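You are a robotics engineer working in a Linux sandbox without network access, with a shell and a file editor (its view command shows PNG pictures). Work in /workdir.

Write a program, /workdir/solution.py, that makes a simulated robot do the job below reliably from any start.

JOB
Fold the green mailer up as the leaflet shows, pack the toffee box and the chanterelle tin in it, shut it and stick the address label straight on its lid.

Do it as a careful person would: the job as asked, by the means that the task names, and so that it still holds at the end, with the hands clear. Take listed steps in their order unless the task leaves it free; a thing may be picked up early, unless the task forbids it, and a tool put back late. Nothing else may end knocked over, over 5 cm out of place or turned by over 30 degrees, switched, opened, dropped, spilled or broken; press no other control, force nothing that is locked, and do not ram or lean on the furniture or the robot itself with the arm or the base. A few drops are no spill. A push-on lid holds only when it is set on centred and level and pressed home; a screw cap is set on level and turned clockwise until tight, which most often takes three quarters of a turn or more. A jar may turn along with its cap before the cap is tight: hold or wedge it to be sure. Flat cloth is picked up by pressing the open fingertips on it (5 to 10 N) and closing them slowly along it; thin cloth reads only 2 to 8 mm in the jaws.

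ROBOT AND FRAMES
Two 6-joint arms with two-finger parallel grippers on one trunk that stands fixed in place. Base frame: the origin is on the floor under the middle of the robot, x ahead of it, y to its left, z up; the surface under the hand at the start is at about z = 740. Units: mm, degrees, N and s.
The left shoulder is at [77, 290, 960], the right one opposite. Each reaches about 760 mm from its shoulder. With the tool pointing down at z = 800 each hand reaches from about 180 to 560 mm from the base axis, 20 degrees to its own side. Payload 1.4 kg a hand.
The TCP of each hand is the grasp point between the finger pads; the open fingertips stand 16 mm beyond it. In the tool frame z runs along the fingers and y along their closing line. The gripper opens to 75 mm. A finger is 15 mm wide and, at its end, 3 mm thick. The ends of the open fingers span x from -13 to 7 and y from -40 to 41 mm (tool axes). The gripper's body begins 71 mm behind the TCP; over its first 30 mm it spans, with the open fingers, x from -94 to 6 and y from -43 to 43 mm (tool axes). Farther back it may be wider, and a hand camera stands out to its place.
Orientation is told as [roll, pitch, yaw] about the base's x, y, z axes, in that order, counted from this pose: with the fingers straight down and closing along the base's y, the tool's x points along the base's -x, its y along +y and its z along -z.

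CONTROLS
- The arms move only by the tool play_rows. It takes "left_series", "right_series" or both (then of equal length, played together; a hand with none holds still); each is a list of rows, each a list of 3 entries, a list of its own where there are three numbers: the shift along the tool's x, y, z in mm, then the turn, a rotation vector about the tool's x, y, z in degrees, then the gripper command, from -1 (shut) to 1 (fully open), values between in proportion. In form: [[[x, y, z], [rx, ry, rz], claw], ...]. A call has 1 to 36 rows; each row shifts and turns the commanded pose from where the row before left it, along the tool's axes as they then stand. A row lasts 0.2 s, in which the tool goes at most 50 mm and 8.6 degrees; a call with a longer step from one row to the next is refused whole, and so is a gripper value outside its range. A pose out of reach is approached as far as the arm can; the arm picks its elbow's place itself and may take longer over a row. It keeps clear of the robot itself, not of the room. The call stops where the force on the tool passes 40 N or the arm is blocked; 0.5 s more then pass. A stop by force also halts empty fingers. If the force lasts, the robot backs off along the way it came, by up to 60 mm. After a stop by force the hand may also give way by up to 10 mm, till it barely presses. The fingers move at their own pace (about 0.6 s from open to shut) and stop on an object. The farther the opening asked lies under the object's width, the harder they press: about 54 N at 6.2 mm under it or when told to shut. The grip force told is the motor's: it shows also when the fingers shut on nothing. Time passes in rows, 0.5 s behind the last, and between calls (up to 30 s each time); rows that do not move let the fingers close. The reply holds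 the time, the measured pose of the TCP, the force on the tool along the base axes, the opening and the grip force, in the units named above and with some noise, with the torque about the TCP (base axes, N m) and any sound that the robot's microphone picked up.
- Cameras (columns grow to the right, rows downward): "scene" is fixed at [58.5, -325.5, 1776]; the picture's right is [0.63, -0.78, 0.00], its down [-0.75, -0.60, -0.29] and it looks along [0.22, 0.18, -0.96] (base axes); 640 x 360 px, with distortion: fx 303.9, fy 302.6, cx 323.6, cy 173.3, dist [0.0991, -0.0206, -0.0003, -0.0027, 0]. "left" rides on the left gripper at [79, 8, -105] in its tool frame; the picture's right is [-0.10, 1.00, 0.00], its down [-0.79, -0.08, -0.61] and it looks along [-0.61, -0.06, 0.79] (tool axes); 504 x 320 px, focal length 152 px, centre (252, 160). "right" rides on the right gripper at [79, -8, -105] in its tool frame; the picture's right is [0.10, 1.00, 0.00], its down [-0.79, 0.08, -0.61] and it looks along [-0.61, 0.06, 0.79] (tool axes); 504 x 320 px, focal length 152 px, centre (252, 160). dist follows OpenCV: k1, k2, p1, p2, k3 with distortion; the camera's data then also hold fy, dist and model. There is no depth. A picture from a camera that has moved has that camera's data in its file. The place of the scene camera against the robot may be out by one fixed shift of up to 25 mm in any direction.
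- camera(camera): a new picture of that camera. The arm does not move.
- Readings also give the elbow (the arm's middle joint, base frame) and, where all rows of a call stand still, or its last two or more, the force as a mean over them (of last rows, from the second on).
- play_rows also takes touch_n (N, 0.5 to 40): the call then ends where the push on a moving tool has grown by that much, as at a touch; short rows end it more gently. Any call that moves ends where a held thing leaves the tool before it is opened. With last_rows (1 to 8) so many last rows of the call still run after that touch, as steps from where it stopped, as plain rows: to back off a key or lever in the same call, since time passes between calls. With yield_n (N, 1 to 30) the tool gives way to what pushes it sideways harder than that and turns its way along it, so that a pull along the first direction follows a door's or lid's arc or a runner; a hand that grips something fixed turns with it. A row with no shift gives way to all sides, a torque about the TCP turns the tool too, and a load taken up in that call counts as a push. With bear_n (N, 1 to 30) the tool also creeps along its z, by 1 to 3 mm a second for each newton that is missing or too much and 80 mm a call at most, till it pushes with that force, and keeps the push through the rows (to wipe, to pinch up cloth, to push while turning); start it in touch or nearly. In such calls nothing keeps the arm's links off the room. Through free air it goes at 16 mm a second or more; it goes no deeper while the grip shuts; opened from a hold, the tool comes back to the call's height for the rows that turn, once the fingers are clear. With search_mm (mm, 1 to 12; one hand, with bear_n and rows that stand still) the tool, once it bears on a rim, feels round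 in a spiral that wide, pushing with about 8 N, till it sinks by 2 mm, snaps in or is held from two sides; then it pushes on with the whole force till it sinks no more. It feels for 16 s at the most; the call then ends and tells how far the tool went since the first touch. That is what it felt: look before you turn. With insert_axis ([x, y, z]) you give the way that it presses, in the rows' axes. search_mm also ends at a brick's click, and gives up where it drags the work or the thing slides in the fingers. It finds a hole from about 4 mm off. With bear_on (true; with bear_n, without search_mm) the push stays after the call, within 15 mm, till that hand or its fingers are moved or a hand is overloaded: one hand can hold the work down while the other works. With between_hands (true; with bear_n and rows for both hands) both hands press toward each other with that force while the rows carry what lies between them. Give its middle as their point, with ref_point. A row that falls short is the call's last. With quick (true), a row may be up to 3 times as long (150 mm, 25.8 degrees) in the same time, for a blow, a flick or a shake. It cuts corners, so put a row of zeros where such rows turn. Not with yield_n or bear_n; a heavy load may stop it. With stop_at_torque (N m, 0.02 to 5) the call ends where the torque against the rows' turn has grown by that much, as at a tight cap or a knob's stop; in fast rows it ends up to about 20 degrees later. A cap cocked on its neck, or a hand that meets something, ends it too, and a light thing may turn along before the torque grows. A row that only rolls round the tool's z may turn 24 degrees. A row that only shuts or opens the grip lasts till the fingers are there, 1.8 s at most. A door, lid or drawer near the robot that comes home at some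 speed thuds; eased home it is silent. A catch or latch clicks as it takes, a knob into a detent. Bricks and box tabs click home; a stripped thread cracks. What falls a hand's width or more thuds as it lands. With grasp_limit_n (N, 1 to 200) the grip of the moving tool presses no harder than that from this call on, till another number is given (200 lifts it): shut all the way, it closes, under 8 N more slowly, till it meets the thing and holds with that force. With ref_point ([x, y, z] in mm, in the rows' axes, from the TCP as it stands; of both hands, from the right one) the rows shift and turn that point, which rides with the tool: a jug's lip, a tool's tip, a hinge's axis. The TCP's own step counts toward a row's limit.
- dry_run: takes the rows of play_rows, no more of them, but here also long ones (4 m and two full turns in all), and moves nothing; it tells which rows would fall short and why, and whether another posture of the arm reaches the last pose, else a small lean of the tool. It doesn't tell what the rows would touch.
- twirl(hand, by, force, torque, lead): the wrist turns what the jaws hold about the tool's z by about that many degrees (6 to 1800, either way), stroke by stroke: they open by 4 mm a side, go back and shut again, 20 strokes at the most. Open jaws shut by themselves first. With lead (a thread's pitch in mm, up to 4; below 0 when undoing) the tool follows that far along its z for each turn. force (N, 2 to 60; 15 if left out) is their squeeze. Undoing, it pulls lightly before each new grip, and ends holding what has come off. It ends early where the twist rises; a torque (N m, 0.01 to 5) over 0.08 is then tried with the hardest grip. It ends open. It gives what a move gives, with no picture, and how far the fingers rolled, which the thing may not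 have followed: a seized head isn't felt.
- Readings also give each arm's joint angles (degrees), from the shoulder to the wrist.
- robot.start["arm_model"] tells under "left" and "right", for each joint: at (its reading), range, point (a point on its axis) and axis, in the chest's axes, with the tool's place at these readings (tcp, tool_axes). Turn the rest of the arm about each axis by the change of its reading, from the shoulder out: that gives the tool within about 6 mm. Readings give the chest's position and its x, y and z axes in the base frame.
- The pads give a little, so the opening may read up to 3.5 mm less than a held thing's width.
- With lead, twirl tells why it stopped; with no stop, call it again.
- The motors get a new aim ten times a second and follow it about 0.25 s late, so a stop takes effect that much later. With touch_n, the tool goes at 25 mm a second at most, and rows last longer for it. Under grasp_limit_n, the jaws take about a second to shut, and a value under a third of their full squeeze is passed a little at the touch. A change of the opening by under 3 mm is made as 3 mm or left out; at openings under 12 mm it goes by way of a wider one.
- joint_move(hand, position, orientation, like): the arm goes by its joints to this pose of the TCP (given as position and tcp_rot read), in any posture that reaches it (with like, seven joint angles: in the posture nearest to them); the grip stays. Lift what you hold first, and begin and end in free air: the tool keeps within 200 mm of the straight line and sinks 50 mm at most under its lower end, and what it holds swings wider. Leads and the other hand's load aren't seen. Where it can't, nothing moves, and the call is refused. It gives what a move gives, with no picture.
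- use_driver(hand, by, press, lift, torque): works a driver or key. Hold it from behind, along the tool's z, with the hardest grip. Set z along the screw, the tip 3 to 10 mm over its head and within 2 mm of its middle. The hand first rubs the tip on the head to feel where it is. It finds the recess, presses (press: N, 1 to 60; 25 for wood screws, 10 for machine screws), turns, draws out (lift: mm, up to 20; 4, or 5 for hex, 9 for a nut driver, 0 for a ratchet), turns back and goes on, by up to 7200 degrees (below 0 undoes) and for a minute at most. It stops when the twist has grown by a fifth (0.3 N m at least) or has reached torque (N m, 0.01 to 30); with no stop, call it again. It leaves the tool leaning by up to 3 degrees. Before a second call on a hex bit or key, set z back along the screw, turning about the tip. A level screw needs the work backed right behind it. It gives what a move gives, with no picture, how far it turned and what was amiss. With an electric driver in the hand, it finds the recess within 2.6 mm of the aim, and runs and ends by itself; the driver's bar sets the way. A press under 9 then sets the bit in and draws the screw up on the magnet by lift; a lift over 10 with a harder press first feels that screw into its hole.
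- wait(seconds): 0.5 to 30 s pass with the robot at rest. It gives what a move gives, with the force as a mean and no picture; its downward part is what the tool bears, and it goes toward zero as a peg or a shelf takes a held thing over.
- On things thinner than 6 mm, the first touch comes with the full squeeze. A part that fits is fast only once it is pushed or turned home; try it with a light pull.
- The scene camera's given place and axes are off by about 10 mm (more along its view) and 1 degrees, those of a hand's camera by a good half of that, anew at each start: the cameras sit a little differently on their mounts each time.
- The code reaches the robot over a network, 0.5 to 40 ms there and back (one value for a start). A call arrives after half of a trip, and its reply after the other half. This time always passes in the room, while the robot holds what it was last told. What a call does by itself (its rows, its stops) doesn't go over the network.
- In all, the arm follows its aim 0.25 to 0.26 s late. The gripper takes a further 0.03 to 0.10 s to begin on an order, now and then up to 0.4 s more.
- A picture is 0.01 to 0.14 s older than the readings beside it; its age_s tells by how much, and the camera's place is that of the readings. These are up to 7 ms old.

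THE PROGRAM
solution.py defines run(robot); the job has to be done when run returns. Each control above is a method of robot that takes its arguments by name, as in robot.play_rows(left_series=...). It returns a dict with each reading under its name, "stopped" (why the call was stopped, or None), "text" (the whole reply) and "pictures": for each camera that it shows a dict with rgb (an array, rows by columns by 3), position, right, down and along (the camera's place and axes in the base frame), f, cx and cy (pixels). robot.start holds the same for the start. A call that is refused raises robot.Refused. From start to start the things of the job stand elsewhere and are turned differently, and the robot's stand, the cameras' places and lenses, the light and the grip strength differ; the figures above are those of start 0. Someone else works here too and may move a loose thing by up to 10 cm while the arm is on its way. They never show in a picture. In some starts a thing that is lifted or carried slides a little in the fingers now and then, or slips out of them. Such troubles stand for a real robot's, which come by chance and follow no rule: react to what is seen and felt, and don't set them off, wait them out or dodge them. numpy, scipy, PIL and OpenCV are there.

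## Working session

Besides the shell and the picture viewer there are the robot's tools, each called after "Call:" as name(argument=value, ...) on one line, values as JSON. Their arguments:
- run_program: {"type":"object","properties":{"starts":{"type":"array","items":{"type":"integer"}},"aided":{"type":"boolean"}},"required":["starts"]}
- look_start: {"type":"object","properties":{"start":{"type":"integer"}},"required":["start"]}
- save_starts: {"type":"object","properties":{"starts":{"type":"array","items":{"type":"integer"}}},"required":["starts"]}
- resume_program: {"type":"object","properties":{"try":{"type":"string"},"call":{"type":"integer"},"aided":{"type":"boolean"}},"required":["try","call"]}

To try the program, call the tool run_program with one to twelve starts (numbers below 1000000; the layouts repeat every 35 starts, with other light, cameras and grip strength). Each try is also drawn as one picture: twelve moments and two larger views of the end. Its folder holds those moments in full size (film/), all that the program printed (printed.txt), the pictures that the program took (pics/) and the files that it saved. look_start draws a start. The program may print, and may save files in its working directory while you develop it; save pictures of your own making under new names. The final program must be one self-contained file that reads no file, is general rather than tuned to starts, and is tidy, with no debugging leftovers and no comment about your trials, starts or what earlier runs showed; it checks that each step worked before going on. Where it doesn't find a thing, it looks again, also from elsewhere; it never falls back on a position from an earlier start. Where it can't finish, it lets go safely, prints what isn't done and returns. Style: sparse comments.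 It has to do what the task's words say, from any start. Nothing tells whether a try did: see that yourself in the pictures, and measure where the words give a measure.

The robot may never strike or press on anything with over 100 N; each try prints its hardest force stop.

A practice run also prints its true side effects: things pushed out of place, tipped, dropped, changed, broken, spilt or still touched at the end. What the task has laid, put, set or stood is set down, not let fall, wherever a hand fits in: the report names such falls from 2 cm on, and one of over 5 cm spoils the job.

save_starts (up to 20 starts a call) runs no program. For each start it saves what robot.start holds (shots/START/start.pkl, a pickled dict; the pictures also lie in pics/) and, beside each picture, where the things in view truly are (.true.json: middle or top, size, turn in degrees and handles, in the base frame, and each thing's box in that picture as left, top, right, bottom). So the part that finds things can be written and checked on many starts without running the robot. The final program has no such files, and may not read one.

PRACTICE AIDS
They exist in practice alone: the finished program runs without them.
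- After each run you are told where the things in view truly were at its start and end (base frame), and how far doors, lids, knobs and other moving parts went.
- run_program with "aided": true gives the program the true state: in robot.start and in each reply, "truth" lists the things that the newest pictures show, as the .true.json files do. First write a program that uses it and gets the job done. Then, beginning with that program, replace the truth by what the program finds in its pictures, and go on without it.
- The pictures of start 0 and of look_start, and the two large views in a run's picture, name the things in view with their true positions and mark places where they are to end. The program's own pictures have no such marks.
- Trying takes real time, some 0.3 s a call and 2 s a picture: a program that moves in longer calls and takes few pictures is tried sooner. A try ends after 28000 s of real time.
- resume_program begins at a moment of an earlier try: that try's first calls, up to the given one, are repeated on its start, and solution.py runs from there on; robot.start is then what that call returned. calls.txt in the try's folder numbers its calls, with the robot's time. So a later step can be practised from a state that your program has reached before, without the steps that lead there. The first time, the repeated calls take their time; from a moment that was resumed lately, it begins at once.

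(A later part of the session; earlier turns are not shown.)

```bash
cd /workdir; cat src/d_plan.py src/e_bench.py
```

```text
# ------------------------------------------------------- where to do the work

def both_sides(**angles):
    return {f"{hand} {name.replace('_', ' ')}": angle for name, angle in angles.items() for hand in ("left", "right")}


WALLS_UP = {"front": 83, "back": 85, "lid": -42, "tuck": 10, **both_sides(front_ear=0, back_ear=-35)}
EARS_IN = {**WALLS_UP, **both_sides(front_ear=85, back_ear=85)}
LOCKED = both_sides(outer=90, ridge=90, inner=90)
TRAY = {**EARS_IN, **LOCKED, "front": 90, "back": 89}
SHUT = {**TRAY, **both_sides(wing=90), "lid": 90, "tuck": 90}

Stage = namedtuple("Stage", "strokes folds headings carrier")
FACING = range(-45, 46, 5)
STAGES = {
    "walls": Stage([FRONT_HOLD, FRONT_NUDGE, FRONT_RAISE, TUCK_HOLD, TUCK_NUDGE, BACK_HOLD, BACK_RAISE, LEFT_PINCH],
                   {}, range(70, 111, 5), None),
    "right ears": Stage([fold_ear(RIGHT, 1, -40), fold_ear(RIGHT, -1), RIGHT_PINCH], WALLS_UP, FACING, LEFT_PINCH),
    "left side": Stage([fold_ear(LEFT, 1, -40), fold_ear(LEFT, -1), level_ear(80), slip_under(LEFT),
                        roll_wall(LEFT), SIDE_HOLD],
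                       EARS_IN, FACING, RIGHT_PINCH),
    "right side": Stage([slip_under(RIGHT), roll_wall(RIGHT)],
                        {**TRAY, "right outer": 0, "right ridge": 0, "right inner": 0}, FACING, SIDE_HOLD),
    "packing": Stage([lay_in(15, 3, 60), grab_lid(-42)], TRAY, FACING, SIDE_HOLD),
    "flaps": Stage([fold_tuck(), fold_wing(LEFT), fold_wing(RIGHT)], {**TRAY, "lid": LID_WORK}, FACING, grab_lid(-42)),
    "shutting": Stage([steer_tuck(), push_lid()], SHUT, FACING, fold_wing(LEFT)),
}


def stage_moves(stage):
    held = [(stage.carrier.side, stage.carrier.work[-1:] + stage.carrier.leave)] if stage.carrier else []
    return held + [(stroke.side, stroke.poses) for stroke in stage.strokes]


def placed(points, places):
    """Points of a frame on the table, for each of the frame's places (x, y, heading)."""
    return np.swapaxes(spins(places) @ points.T, 1, 2) + lifted(places[:, :2], TABLE)[:, None]


def spins(places):
    return Rotation.from_rotvec(places[:, 2:] * Z, degrees=True).as_matrix()


def box_distance(points, low, high):
    beyond = np.maximum(low - points, points - high)
    return norm(np.maximum(beyond, 0)) + np.minimum(beyond.max(-1), 0)


def thinned(points, cell=14):
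    return points[np.unique(np.round(points / cell), axis=0, return_index=True)[1]]


class Site:
    """Rates places for the mailer by the arms' reach and by the room left to all that stands around."""

    def __init__(self, arms, label, edges, blank):
        self.arms, self.label, self.edges = arms, label, edges
        # The leaflet stands at the back of the table, somewhere beyond the blank.
        self.far = max(600, card_points(blank, {})[:, 0].max() + 20, 800 - self.inland(400 * X))

    def inland(self, points):
        return -(points[..., :2] @ self.edges[:, :2].T + self.edges[:, 2]).max(-1)

    def room(self, points, feeder=True):
        rooms = [self.far - points[..., 0] + 0.25 * (points[..., 2] - TABLE), points[..., 0] - 70,
                 box_distance(points, (-200, -430, PLATFORM_BOTTOM), (PLATFORM_FRONT, 430, PLATFORM_TOP)) - 15]
        if feeder:
            local = self.label.local(points)
            rooms += [box_distance(local, (-35, -60, -200), (87, 60, 0)), box_distance(local, (-57, -38, -4), (0, 38, 4))]
        return np.min(rooms, axis=(0, -1))

    def reach(self, moves, places):
        margins = [self.arms[side].solve(placed(np.array([p.p for p in poses]), places),
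                                         spins(places)[:, None] @ np.array([p.R for p in poses]))[1].min(1)
                   for side, poses in moves]
        return np.min(margins, axis=0)

    @staticmethod
    def cloud(moves, folds):
        points = np.vstack([card_points(LOCAL, folds)] + [gripper_points(poses) for _, poses in moves])
        return thinned(points[(points[:, 2] < 125) | (points[:, 0] > 100)])

    def rate(self, moves, folds, places):
        score = 2 * np.minimum(self.reach(moves, places), 10) + np.minimum(self.inland(places) - 85, 0) / 2
        cloud = self.cloud(moves, folds)
        for part in np.array_split(np.arange(len(places)), len(places) // 100 + 1):
            score[part] += np.minimum(self.room(placed(cloud, places[part])), 20)
        return score

    def choose(self, stage, previous=None):
        moves = stage_moves(stage)
        places = grid(np.arange(350, 500, 12.0), np.arange(-200, 261, 15.0), stage.headings)
        liking = -np.abs(places - (385, -100, np.median(stage.headings))) @ (0.015, 0.012, 0.06)
        shortlist = np.argsort(-2 * np.minimum(self.reach(moves, places), 10) - liking)[:2500]
        places, score = places[shortlist], self.rate(moves, stage.folds, places[shortlist]) + liking[shortlist]
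        if stage.carrier:
            best = np.argsort(-score)[:150]
            places, carry = places[best], [(stage.carrier.side, stage.carrier.work[-1:])]
            way = [self.rate(carry, stage.folds, previous + (places - previous) * t) for t in (0.2, 0.4, 0.6, 0.8)]
            score = score[best] + np.min(way, axis=0) - 0.02 * norm(places - previous)
        return places[score.argmax()]

    def route(self, start, goal, folds, goods=()):
        """Places from start to goal, turning about the blank's middle where there is room."""
        def middles(places, sign):
            return places + sign * (spins(places) @ (45 * X))

        rim, best = card_points(LOCAL, folds)[::2], (np.inf, None)
        spin = wrap(goal[2] - start[2])
        first, last = middles(np.array([start, goal]), 1)
        for heading in start[2] + spin, start[2] + spin - np.copysign(360, spin):
            end = vec(*last[:2], heading)
            vias = [[vec(x, y, start[2]), vec(x, y, heading)] for x, y in grid(range(320, 481, 15), range(-150, 281, 20))]
            for via in [[], *vias]:
                path = interpolated([first, *via, end])
                points = placed(rim, middles(path, -1))
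                rooms = np.min([self.room(points)] + [norm(points - good.origin).min(1) - 55 for good in goods], axis=0)
                cost = (20 * max(0, min(18, rooms[0], rooms[-1]) - rooms.min()) + np.maximum(18 - rooms, 0).mean()
                        + len(path) + 0.3 * points[..., 1].max() + np.maximum(150 - self.inland(path), 0).mean() / 2)
                best = min(best, (cost, middles(path, -1)), key=lambda option: option[0])
        return best[1]


# ------------------------------------------------ looking and getting about

SURVEY = [pose(*spec, gap=OPEN) for spec in (
    ((300, 140, 220), 0, 0, 0), ((290, 300, 190), -5, 0, 0), ((420, 360, 170), 0, 0, -30),
    ((470, 300, 160), 10, -15, 45), ((480, 230, 140), 25, 10, 100), ((420, 280, 130), 0, 48, 88),
    ((330, 220, 130), 5, 40, 20), ((420, 130, 140), 40, 10, 10), ((330, 170, 150), 0, 0, 45))]
WATCH = [((-70, 210, 170), 0, 10, 60), ((-110, 150, 210), 0, 0, 20), ((0, 250, 150), 0, 25, 85)]
FEEDER = block(np.linspace(-57, 87, 9), np.linspace(-60, 60, 7), [0, -25, -50])
NOTCH_PAIRS = [{side: (vec(*a, 0) * (1, s, 1), vec(*way, 0) * (1, s, 1)),
                -side: (vec(-60.5, -144 * s, 0), vec(-0.7, -0.7 * s, 0))}
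               for a, way in (((60.5, 144), (0.7, 0.7)), ((221, 86), (0.55, 0.83))) for s in (1, -1) for side in (LEFT, RIGHT)]


def near(place, other, mm, deg):
    return norm(place[:2] - other[:2]) < mm and abs(wrap(place[2] - other[2])) < deg


def good_points(name, frame):
    length, width, height = GOODS[name]
    return frame.world(block(np.linspace(-0.5, 0.5, 7) * length, np.linspace(-0.5, 0.5, 4) * width, [height]))


class Bench:
    """Knows where things are and moves the hands among them."""

    def __init__(self, robot):
        self.hands = Hands(robot)
        self.arms = {arm.side: arm for arm in self.hands.arms}
        self.mailer = self.label = self.site = None
        self.folds, self.goods = {}, {}
        self.holds = {}  # side: the stroke by which that hand holds the mailer
        self.loads = {}  # side: the poses that would put back what that hand carries

    def tour(self, poses):
        views = []
        for p in poses:
            self.hands.travel({arm: BASE.put([p], arm.side) for arm in self.hands.arms})
            views += [View(self.hands, arm) for arm in self.hands.arms]
        return views

    def look(self, scans):
        """Measures the mailer from where the hands are. scans: folds that may stand anywhere in a range."""
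        views = [View(self.hands, arm) for side, arm in self.arms.items() if side not in self.holds]

        def fit(place):
            place, folds, count, share = fit_card(views, place, self.folds)
            for name, angles in scans.items():
                folds[name] = scan_fold(views, Frame.on_table(*place), {name: 0, **folds}, name, angles)
            if scans:
                place, folds, count, share = fit_card(views, place, folds)
            return share * (count > 20), Frame.on_table(*place), folds

        best = fit(self.mailer.place)
        if best[0] < 0.8:
            other = fit(find_card(views, self.folds, self.mailer.place))
            best = other if other[0] > best[0] + 0.03 else best
        if best[0] > 0.6:
            self.mailer, self.folds = best[1:]
        return best[0] > 0.6

    def locate(self, **scans):
        """Looks, and if need be looks again from elsewhere; False if the hands had to move for that."""
        scans = {name.replace("_", " "): angles for name, angles in scans.items()}
        return self.look(scans) or self.look_around(scans)

    def look_around(self, scans):
        for spot in WATCH:
            for side in set(self.arms) - set(self.holds):
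                self.stand_by(side, spot)
            if self.look(scans):
                return False
        raise Setback("the mailer is not to be seen as it should be")

    def obstacles(self, side):
        return np.vstack([gripper_points([self.arms[-side].now]), self.label.world(FEEDER),
                          card_points(self.mailer, self.folds), card_points(self.mailer, self.folds, rim=False),
                          *(good_points(*good) for good in self.goods.items())])

    def fly(self, side, goal):
        """Takes a hand through the air to a pose, by a way that passes everything."""
        arm, points = self.arms[side], self.obstacles(side)
        start = arm.now._replace(gap=arm.goal.gap)
        goal = goal._replace(gap=0) if side in self.loads else goal
        below = 25 * (side in self.loads)

        def room(p):
            corners = gripper_points([p])
            return min(clearance(p, points), corners[:, 2].min() - TABLE, self.site.room(corners, feeder=False) + 10)

        def raised(p, height, back=0):
            p = shifted(p, -back * p.R[:, 2])
            return arm.eased([shifted(p, Z * max(0, TABLE + height - p.p[2]))])[0]

        aside = self.watch_pose(side, WATCH[0])._replace(gap=start.gap)
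        ways = [[goal]] + [[raised(start, height, back), *via, raised(goal, height, back), goal]
                           for via in ([], [aside]) for back in (0, 70) for height in (110, 170, 260)]
        needed, rated = min(20 + below, room(start), room(goal)) - 4, []
        for way in ways:
            rated.append(min(map(room, arm.sweep([start, *way]))))
            if rated[-1] >= needed:
                break
        if arm.margin([goal]) < 0 or not self.hands.travel({arm: ways[np.argmax(rated)]}):
            raise Setback(f"the {arm.name} hand did not get to its place")

    def watch_pose(self, side, spot, beyond=20):
        (dx, dy, z), *angles = spot
        x, y, _ = self.mailer.origin
        at = np.clip(x + dx, 270, 430), max(side * y + dy, beyond), z
        return self.arms[side].eased(BASE.put([pose(at, *angles, gap=OPEN)], side))[0]

    def stand_by(self, side, spot=WATCH[0]):
        self.fly(side, self.watch_pose(side, spot))

    def make_way(self, side, points):
        """Takes a hand aside if it is idle and near these points."""
        hand = gripper_points([self.arms[side].now])
        if side not in {*self.holds, *self.loads} and cKDTree(points[:, :2]).query(hand[:, :2])[0].min() < 55:
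            self.fly(side, self.watch_pose(side, WATCH[0], max(20, (side * points[:, 1]).max() + 160)))

    def approach(self, stroke):
        """Hovers for a stroke till the mailer is seen from there where it was expected."""
        poor_view = False
        for _ in range(4):
            expected = self.mailer.place
            self.make_way(-stroke.side, gripper_points(self.mailer.put(stroke.poses)))
            self.fly(stroke.side, self.mailer.put(stroke.hover)[0])
            if not self.look({}) and not poor_view:
                self.look_around({})
                poor_view = near(self.mailer.place, expected, 20, 8)
            elif near(self.mailer.place, expected, 20, 8):
                return
        raise Setback("the mailer does not stay in place")

    def play(self, stroke, *parts, frame=None):
        arm = self.arms[stroke.side]
        if not self.hands.go(arm, (frame or self.mailer).put(sum(parts, [])), stroke.step):
            raise Setback(f"the {arm.name} hand was stopped")

    def perform(self, stroke, seconds):
        self.approach(stroke)
        self.play(stroke, stroke.hover, stroke.enter, stroke.work)
        self.hands.wait(seconds)
        self.play(stroke, stroke.leave)

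    def hold(self, stroke, thickness=None):
        if self.holds.get(stroke.side) is stroke:
            return
        self.release(stroke.side)
        self.approach(stroke)
        self.play(stroke, stroke.hover, stroke.enter, stroke.work)
        self.holds[stroke.side] = stroke
        if thickness and not thickness[0] < self.arms[stroke.side].gap < thickness[1]:
            raise Setback("the jaws missed the card")

    def release(self, side):
        if side in self.holds:
            stroke = self.holds.pop(side)
            self.play(stroke, stroke.leave)

    def carry(self, side, place):
        """Slides the mailer over the table in the hand that pinches it."""
        if near(self.mailer.place, place, 8, 3):
            return
        held, start = self.holds[side].work[-1], self.mailer.place
        way = interpolated([start, vec(*place[:2], start[2] + wrap(place[2] - start[2]))], (15, 15, 5))
        poses = [Frame.on_table(*p).put([held._replace(force=-3 * Z)])[0] for p in way[1:]]
        card = placed(card_points(LOCAL, self.folds), way).reshape(-1, 3)
        self.make_way(-side, np.vstack([gripper_points(poses), card[card[:, 2] > self.arms[-side].now.p[2] - 30]]))
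        self.mailer = Frame.on_table(*place)
        if not self.hands.go(self.arms[side], poses + self.mailer.put([held])):
            self.mailer = Frame.on_table(*way[np.argmin(norm([p.p - self.arms[side].now.p for p in poses]))])
            raise Setback("the mailer could not be moved on")

    def in_notch(self, side, pair, leg, out=0, height=0, down=0):
        """A fingertip in one of two notches of the blank's outline, at each place of a leg."""
        (point, opening), other = pair[side], pair[-side][0]
        point = point + (opening * out if out else 6 * (other - point) / norm(other - point)) + Z * height
        poses = [pose(p, np.interp(p[0], [220, 320], [-25, 0]), force=(0, 0, -down)) for p in placed(point[None], leg)[:, 0]]
        return [self.arms[side].eased([p])[0] for p in poses]

    def notches(self, leg):
        """The best two opposite notches for this leg, and how well they will do."""
        def rate_way(side, way):
            inland = self.site.inland(np.array([p.p for p in way]))
            lowest = np.minimum.accumulate(inland)
            climbs = ((lowest < 12) & (inland > lowest + 5) & (inland > -20)).any()  # it would catch on the table's edge
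            return min(2 * self.arms[side].margin(way), self.site.room(gripper_points(way)), 15) - 30 * climbs

        def rate(pair):
            places = leg[np.linspace(0, len(leg) - 1, 5).astype(int)]
            ways = {side: self.in_notch(side, pair, leg[:1], 18) + self.in_notch(side, pair, places) for side in pair}
            apart = min(a.p[1] - b.p[1] for a, b in zip(ways[LEFT], ways[RIGHT]))
            return apart / 100 + min(apart - 160, *(rate_way(*way) for way in ways.items()))

        return max(((rate(pair), pair) for pair in NOTCH_PAIRS), key=lambda option: option[0])

    def drag(self, place):
        """Slides the flat blank between two fingertips, leg by leg."""
        def together(step, poses_of):
            if not self.hands.go_both({arm: poses_of(side) for side, arm in self.arms.items()}, step):
                raise Setback("the blank could not be moved")

        def tips(side, *how):
            return self.in_notch(side, pair, leg, *how)

        for _ in range(8):
            if near(self.mailer.place, place, 12, 4):
                return
            route = self.site.route(self.mailer.place, place, self.folds, self.goods.values())
            spun = np.abs(route[:, 2] - route[0, 2])
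            legs = [route[spun <= most] for most in (105, 90, 75, 60, 45, 30, 15)]
            options = [(*self.notches(leg), leg) for leg in {len(leg): leg for leg in legs}.values()]
            _, pair, leg = max(options, key=lambda option: min(option[0], 8) + abs(option[2][-1, 2] - route[0, 2]) / 20)
            for side in sorted(self.arms, key=lambda side: side * (self.arms[side].now.p - tips(side)[0].p)[1]):
                self.fly(side, tips(side, 18, 70)[0])
            if not (self.locate() and near(self.mailer.place, leg[0], 15, 6)):
                continue
            leg[0] += (*(self.mailer.place - leg[0])[:2], wrap(self.mailer.heading - leg[0, 2]))
            together(8, lambda side: [tips(side, 18, 12)[0], tips(side, 18, 0, 4)[0]])
            together(12, lambda side: tips(side, 0, 0, 4))
            lag = {side: np.clip(arm.goal.p - arm.now.p, -15, 15) * (1, 1, 0) for side, arm in self.arms.items()}
            together(8, lambda side: [shifted(self.arms[side].goal, lag[side])])
            together(12, lambda side: [tips(side, 6, 3)[-1], tips(side, 15, 12)[-1], tips(side, 18, 70)[-1]])
            self.mailer = Frame.on_table(*leg[-1])
            self.locate()
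        raise Setback("the blank does not get to its place")

    def withdraw(self):
        """Lets go of the mailer, puts back what is carried and takes both hands clear."""
        for side, arm in self.arms.items():
            if side in self.loads:
                continue
            here = arm.now._replace(gap=min(arm.gap + 25, OPEN) if arm.gap > 1 else 0)
            self.hands.go(arm, [here])
            self.hands.go(arm, arm.eased([shifted(here, 15 * Z - 60 * here.R[:, 2])]))
        self.holds = {}
        for side, poses in list(self.loads.items()):
            self.fly(side, poses[0])
            self.hands.go(self.arms[side], poses, 10)
            del self.loads[side]
        for side in self.arms:
            self.stand_by(side)
```

```bash
cd /workdir; cat src/f_job.py; cat /tmp/tr.py /tmp/sub.py /tmp/shut0.py; cat dev/hooks.py
```

```text
# ----------------------------------------------------------------- the job

ATTEMPTS = 5
HAND = {LEFT: "left", RIGHT: "right"}
ONE_PLY, TWO_PLY = (0.8, 6), (4, 14)
SPOTS = lifted(grid(np.arange(180, 620, 15), np.arange(60, 780, 15)), TABLE)


def expect(condition, trouble):
    if not condition:
        raise Setback(trouble)


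class Job(Bench):
    def steps(self):
        return [("find the mailer, the goods and the label", self.survey),
                ("make room for folding", self.make_room),
                ("raise the front wall", self.raise_front),
                ("raise the back wall", self.raise_back),
                ("fold the right ears in", lambda: self.fold_ears(RIGHT)),
                ("fold the left ears in", lambda: self.fold_ears(LEFT)),
                ("fold the left side wall", lambda: self.fold_side(LEFT)),
                ("fold the right side wall", lambda: self.fold_side(RIGHT)),
                *((f"pack the {name}", lambda name=name: self.pack(name)) for name in GOODS),
                ("fold the lid's flaps", self.fold_flaps),
                ("shut the lid", self.shut),
                ("stick the label on", self.stick_label)]

    def attempt(self, step):
        for again in range(ATTEMPTS):
            try:
                if again and self.site:
                    self.withdraw()
                    self.locate()
                step()
                return True
            except Setback as trouble:
                print(f"Setback: {trouble}.")
        return False

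    def survey(self):
        views = self.tour(SURVEY)
        place, share = calibrate(self.hands.arms, views, find_card(views[:4], {}))
        expect(share > 0.7, "the flat mailer was not found")
        self.mailer = Frame.on_table(*place)
        self.label = find_label(views[1:8:2]) or find_label(views[1::2])
        self.goods = {name: find_good(views, name) for name in GOODS}
        expect(self.label and all(self.goods.values()), "the label or one of the goods was not found")
        site = Site(self.arms, self.label, table_edges(views), self.mailer)
        self.places, place = {}, None
        for name, stage in STAGES.items():
            self.places[name] = place = site.choose(stage, place)
        self.site = site

    # The goods

    def see_good(self, name):
        """Finds one of the goods anew with the left hand's camera."""
        arm = self.arms[LEFT]
        found = find_good([View(self.hands, arm)], name)
        for spot in [] if found else [self.above(self.goods[name].origin - 60 * X, 170), *BASE.put(SURVEY[1:5])]:
            self.fly(LEFT, spot)
            found = find_good([View(self.hands, arm)], name)
            if found:
                break
        expect(found, f"the {name} is not to be seen")
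        moved = norm(found.origin - self.goods[name].origin)
        self.goods[name] = found
        return moved < 20

    def above(self, point, height, down=0):
        return self.arms[LEFT].eased(BASE.put([pose((*point[:2], height), force=(0, 0, -down))]))[0]

    def grasp(self, name):
        """The frame and tilt to take one of the goods by, or None if it lies out of reach."""
        arm, box, options = self.arms[LEFT], Frame.on_table(*self.places["packing"]), []
        around = np.vstack([good_points(*good) for good in self.goods.items() if good[0] != name] + [BASE.origin])
        for frame in (self.goods[name].sub(deg=deg) for deg in (90, -90)):
            for tilt in range(0, 41, 5):
                poses = frame.put(pick_up(tilt, OPEN).poses)
                margin = min(arm.margin(poses + box.put(lay_in(tilt, 3, OPEN).poses)),
                             self.site.room(gripper_points(poses)), *(clearance(p, around) for p in poses))
                options.append((min(margin, 12) - abs(tilt - 15) / 20, frame, tilt))
        score, *best = max(options, key=lambda option: option[0])
        return best if score > 3 else None

    def parking(self, name, busy):
        """The best spot to slide one of the goods to, and how bad it is."""
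        here, spots = self.goods[name].origin, SPOTS[:, :2]
        others = [good_points(*good) for good in self.goods.items() if good[0] != name]
        in_way = cKDTree(np.vstack(others + [card_points(self.mailer, self.folds)])[:, :2])
        ways = here[:2] + (spots - here[:2]) * np.linspace(0, 1, 12)[:, None, None]
        passing = in_way.query(ways)[0]
        reach = norm(spots - self.arms[LEFT].base[:2])
        lack = [90 - busy.query(spots)[0], 5 * (60 - self.site.inland(spots)), 90 - passing[-1],
                (min(60, passing[0, 0]) - passing.min(0)) / 2, reach - 420, 250 - reach]
        cost = 10 * np.maximum(lack, 0).sum(0) + norm(spots - here[:2])
        return cost.min(), SPOTS[cost.argmin()]

    def slide(self, name, spot):
        arm, height = self.arms[LEFT], GOODS[name][2]
        self.make_way(RIGHT, gripper_points([self.above(p, height) for p in (self.goods[name].origin, spot)]))
        self.fly(LEFT, self.above(self.goods[name].origin, 95))
        if self.see_good(name):
            way = np.linspace(self.goods[name].origin, spot, 8)
            self.hands.go(arm, [self.above(way[0], height + 15), self.above(way[0], height, 7)], 8)
            self.hands.go(arm, [self.above(p, height, 7) for p in way], 12)
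            self.hands.go(arm, [self.above(spot, height + 10), self.above(spot, 110)])
            self.goods[name] = Frame(spot, self.goods[name].R)
            self.see_good(name)

    def arrange(self, points):
        """Slides the goods clear of these points and to where they can be taken."""
        busy = cKDTree(points[:, :2])
        for _ in range(6):
            moves = [(*self.parking(name, busy), name) for name, frame in self.goods.items()
                     if busy.query(good_points(name, frame)[:, :2])[0].min() < 18 or not self.grasp(name)]
            if not moves:
                return
            _, spot, name = min(moves, key=lambda move: move[0])
            if norm(spot - self.goods[name].origin) < 20:
                return
            self.slide(name, spot)

    def make_room(self):
        route = self.site.route(self.mailer.place, self.places["walls"], {})
        notches = [point + 25 * opening for pair in NOTCH_PAIRS for point, opening in pair.values()]
        points = [placed(np.vstack([card_points(LOCAL, {}), notches]), route).reshape(-1, 3)]
        for name in list(STAGES)[:5]:
            cloud = self.site.cloud(stage_moves(STAGES[name]), STAGES[name].folds)
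            points.append(placed(cloud[cloud[:, 2] < 35], self.places[name][None])[0])
        self.arrange(thinned(np.vstack(points)))

    def pack(self, name):
        arm, (length, width, _) = self.arms[LEFT], GOODS[name]
        height = 3 + sum(size[2] for other, size in GOODS.items() if other not in self.goods)
        if LEFT in self.holds or not near(self.mailer.place, self.places["packing"], 25, 8):
            self.take_to("packing", TWO_PLY)
            self.release(LEFT)
        for _ in range(4):
            if not self.grasp(name):
                self.arrange(card_points(self.mailer, self.folds))
            expect(self.grasp(name), f"the {name} is out of reach")
            frame, tilt = self.grasp(name)
            hover = frame.put(pick_up(tilt, OPEN).hover)
            self.make_way(RIGHT, gripper_points(hover))
            self.fly(LEFT, hover[0])
            if self.see_good(name) and self.grasp(name) and abs(wrap(self.grasp(name)[0].heading - frame.heading)) < 25:
                break
        frame, pick, lay = self.grasp(name)[0], pick_up(tilt, OPEN), lay_in(tilt, height, width + 10)
        self.play(pick, pick.hover, pick.enter, frame=frame)
        self.hands.grip(arm, 0, grasp_limit_n=20)
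        self.hands.wait(1)
        expect(abs(arm.gap - width + 1.5) < 5, f"the jaws missed the {name}")
        self.loads[LEFT] = frame.put(pick.leave + pick.work + pick.enter[::-1] + pick.hover)
        lying = self.goods.pop(name)
        try:
            self.play(pick, pick.leave, frame=frame)
            self.approach(lay)
            expect(arm.gap > width - 8, f"the {name} slipped out")
            self.play(lay, lay.hover, lay.enter, lay.work)
        except Setback:
            self.goods[name] = lying
            raise
        del self.loads[LEFT]
        self.hands.grip(arm, width + 10, grasp_limit_n=200)
        self.play(lay, lay.leave)

    # The mailer

    def take_to(self, stage, thickness):
        carrier = STAGES[stage].carrier
        self.release(-carrier.side)
        self.hold(carrier, thickness)
        self.folds["front"] = 90
        self.carry(carrier.side, self.places[stage])

    def lift_flap(self, stroke):
        """Nudges a flap till the fingertip stays on its edge all the way up."""
        arm = self.arms[stroke.side]
        for _ in range(4):
            self.approach(stroke)
            self.play(stroke, stroke.hover, stroke.enter, stroke.work)
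            if abs(self.mailer.local(arm.now.p)[0]) > abs(stroke.work[-1].p[0]) - 7:
                self.hands.wait(3)
                return self.play(stroke, stroke.leave)
            self.play(stroke, stroke.hover)

    def raise_front(self):
        self.drag(self.places["walls"])
        self.hold(FRONT_HOLD)
        self.folds.setdefault("front", 0)
        if self.folds["front"] < 6:
            self.lift_flap(FRONT_NUDGE)
            self.folds["front"] = 8
        self.perform(FRONT_RAISE, 8)
        self.folds["front"] = WALLS_UP["front"]
        self.release(LEFT)
        self.stand_by(LEFT)
        self.locate(front=range(0, 121, 8))
        expect(self.folds["front"] > 70, "the front wall did not stay up")

    def raise_back(self):
        if not near(self.mailer.place, self.places["walls"], 25, 8):
            self.hold(LEFT_PINCH, ONE_PLY)
            self.carry(LEFT, self.places["walls"])
            self.release(LEFT)
        self.hold(TUCK_HOLD)
        self.lift_flap(TUCK_NUDGE)
        self.folds["tuck"] = 8
        self.hold(BACK_HOLD)
        self.perform(BACK_RAISE, 10)
        self.folds = {**WALLS_UP, "front": self.folds["front"]}
        self.release(RIGHT)
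        self.stand_by(RIGHT)
        self.locate(back=range(0, 121, 8), lid=range(-60, 30, 8), **both_sides(back_ear=range(-70, 21, 10)))
        expect(self.folds["back"] > 65, "the back wall did not stay up")

    def fold_ears(self, side):
        self.take_to("right ears" if side == RIGHT else "left side", ONE_PLY)
        for end, name in ((1, f"{HAND[side]} back ear"), (-1, f"{HAND[side]} front ear")):
            for _ in range(3):
                if self.folds[name] < 60:
                    self.perform(fold_ear(side, end, min(self.folds[name], WALLS_UP[name])), 6)
                    self.folds[name] = EARS_IN[name]
                    self.locate(**{name: range(-70, 121, 10)})
            expect(self.folds[name] > 60, f"the {name} did not stay in")

    def fold_side(self, side):
        self.take_to(f"{HAND[side]} side", ONE_PLY if side == LEFT else TWO_PLY)
        arm, holder = self.arms[side], self.arms[-side]
        under, roll, ridge = slip_under(side), roll_wall(side), press_ridge(side)
        if side == LEFT:
            self.perform(level_ear(self.folds["back"]), 2)
            self.folds["back"] = TRAY["back"]
        self.approach(under)
        held, edge = holder.goal, self.mailer.world((0, -side * HALF_WIDTH, 0))
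        tip = turn(self.mailer.R[:, 0], side * 5)
        self.hands.go(holder, [Pose(edge + tip @ (held.p - edge), tip @ held.R, 0, 2 * Z)], 5)
        self.play(under, under.hover, under.enter)
        self.hands.go(holder, [held], 5)
        self.hands.heard = ""
        self.play(roll, roll.enter)
        self.play(roll, roll.work)
        self.hands.wait(1)
        self.hands.go(holder, [held], 5)
        self.play(roll, roll.leave)
        self.folds.update({name: TRAY[name] for name in TRAY if name.startswith((HAND[side], "front", "back"))})
        self.play(ridge, ridge.poses)
        expect("click" in self.hands.heard, "the wall's tabs did not click home")

    @property
    def lid_angle(self):
        return self.folds["back"] - 90 + self.folds["lid"]

    def fold_flaps(self):
        self.stand_by(LEFT)
        self.locate(lid=range(-60, 30, 8))
        self.hold(grab_lid(self.lid_angle), ONE_PLY)
        self.folds["lid"] = LID_WORK
        self.carry(RIGHT, self.places["flaps"])
        self.perform(fold_tuck(), 6)
        self.folds["tuck"] = 70
        for side in LEFT, RIGHT:
            self.hold(fold_wing(side))
            self.folds[f"{HAND[side]} wing"] = 170
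            self.hands.wait(3)
        self.release(RIGHT)
        self.folds["right wing"] = 100
        self.carry(LEFT, self.places["shutting"])
        self.release(LEFT)
        self.folds.update({"left wing": 100, "lid": -5})
        self.stand_by(LEFT)
        self.locate(lid=range(-60, 30, 8), tuck=range(0, 150, 10), left_wing=range(0, 150, 10), right_wing=range(0, 150, 10))

    def shut(self):
        steer, push = steer_tuck(), push_lid(self.lid_angle)
        self.approach(steer)
        self.fly(RIGHT, self.mailer.put(push.hover)[0])
        self.play(steer, steer.hover, steer.enter)
        self.play(push, push.hover, push.enter)
        x, _, z = lid_frame(0).local(self.mailer.local(self.arms[RIGHT].now.p))
        steer = steer_tuck(np.degrees(np.arctan2(-x, z)) + 6, self.folds["tuck"])
        self.play(steer, steer.work)
        self.play(push, push.work)
        self.play(steer, steer.leave)
        self.play(push, push.leave)
        self.hands.wait(8)
        self.play(push, [shifted(push.leave[-1], 60 * Z, force=0 * Z)])
        self.folds = dict(SHUT)
        self.stand_by(RIGHT)
        self.locate(lid=range(-20, 95, 6))
        expect(self.lid_angle > 82, "the lid did not stay shut")

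    # The label

    def stick_label(self):
        pass


def run(robot):
    job = Job(robot)
    steps = job.steps()
    while steps and job.attempt(steps[0][1]):
        steps.pop(0)
    if job.site:
        job.attempt(job.withdraw)
    print("Not done: " + "; ".join(what for what, _ in steps) + "." if steps else "Done.")
# trace: python3 /tmp/tr.py run from to  -> truth folds + hand tips per call
import sys; A=sys.argv[1:]; sys.argv=['x']; exec(open('/workdir/dev/ov.py').read())
d=rundir(A[0]); st,lg=pickle.load(open(d+'/rec.pk','rb')); n0=len(open(d+'/calls.txt').read().strip().split('\n'))-len(lg)
class R: truth={}
r=R(); r.truth={}
for t in st.get('truth',[]): r.truth[t['name'].replace('green mailer ','')]=t
for i,(n,k,rep) in enumerate(lg,n0+1):
    for t in rep.get('truth',[]): r.truth[t['name'].replace('green mailer ','')]=t
    if int(A[1])<=i<=int(A[2]) and n!='camera':
        M=Frame.on_table(*truth(r)); o=''
        for h in('left','right'):
            if n!='play_rows' or h+'_series' in k:
                Rm=Rotation.from_euler('xyz',rep[h+'_tcp_rot'],degrees=True).as_matrix()@POINTING_DOWN
                o+=f" {h[0]}{M.local(np.array(rep[h+'_position'])+Rm@TIP).round()} F{(np.array(rep[h+'_contact_force'])@M.R).round()} g{rep[h+'_finger_gap']}"
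        print(i,n[:4],o,truth(r),tfolds(r),rep['stopped'] or '')
def sub(f,a,b):
    f='/workdir/src/'+[n for n in __import__('os').listdir('/workdir/src') if n.startswith(f)][0]
    s=open(f).read(); assert s.count(a)==1,(f,a,s.count(a)); open(f,'w').write(s.replace(a,b))
exec(open('/workdir/dev/harness.py').read())
main.ATTEMPTS=1
def pre(self):
    steer, push = steer_tuck(), push_lid(self.lid_angle); r=self.hands.robot
    self.approach(steer)
    self.fly(RIGHT, self.mailer.put(push.hover)[0])
    self.play(steer, steer.hover, steer.enter)
    self.play(push, push.hover, push.enter)
    self.play(steer, steer.work)
    self.play(push, push.work)
    self.play(steer, steer.leave)
    return steer,push,r
def S(r,t=''): print(t,r.n,[r.truth[k]['now'] for k in('front wall','back wall','lid','tuck flap')],truth(r),flush=True)
def run(robot): dev(robot,last=11,state=(75,10))
import pickle,glob,time,os
np.set_printoptions(precision=1,suppress=True,linewidth=170)
class Rec:
    def __init__(s,robot,n=0):
        s.r=robot; s.n=n; s.Refused=robot.Refused; s.log=[]; s.truth={}
        s.start=dict(robot.start); s.note(s.start)
        if 'arm_model' not in s.start: s.start['arm_model']=pickle.load(open('/workdir/shots/10/start.pkl','rb'))['arm_model']
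    def note(s,r):
        s.last=r
        s.seen={t['name'].replace('green mailer ',''):t for t in r.get('truth',[])}; s.truth.update(s.seen)
    def __getattr__(s,name):
        if name.startswith('__'): raise AttributeError(name)
        def call(**kw):
            r=getattr(s.r,name)(**kw); s.n+=1; s.note(r)
            s.log.append((name,kw,r))
            extra=[l for l in r['text'].split('\n') if l and not l.startswith(('clock','left_','right_','chest','left joints','right joints','stops so far'))]
            if extra and name!='camera': print('  >',s.n,[e[:160] for e in extra])
            return r
        return call
    def save(s): pickle.dump((s.start,s.log),open('rec.pk','wb'))
class Replay:
    Refused=RuntimeError
    def __init__(s,run):
        s.start,s.log=pickle.load(open(run+'/rec.pk','rb')); s.i=0
    def __getattr__(s,name):
        def call(**kw):
            n,k,r=s.log[s.i]; s.i+=1; assert n==name,(n,name,s.i); return r
        return call
```

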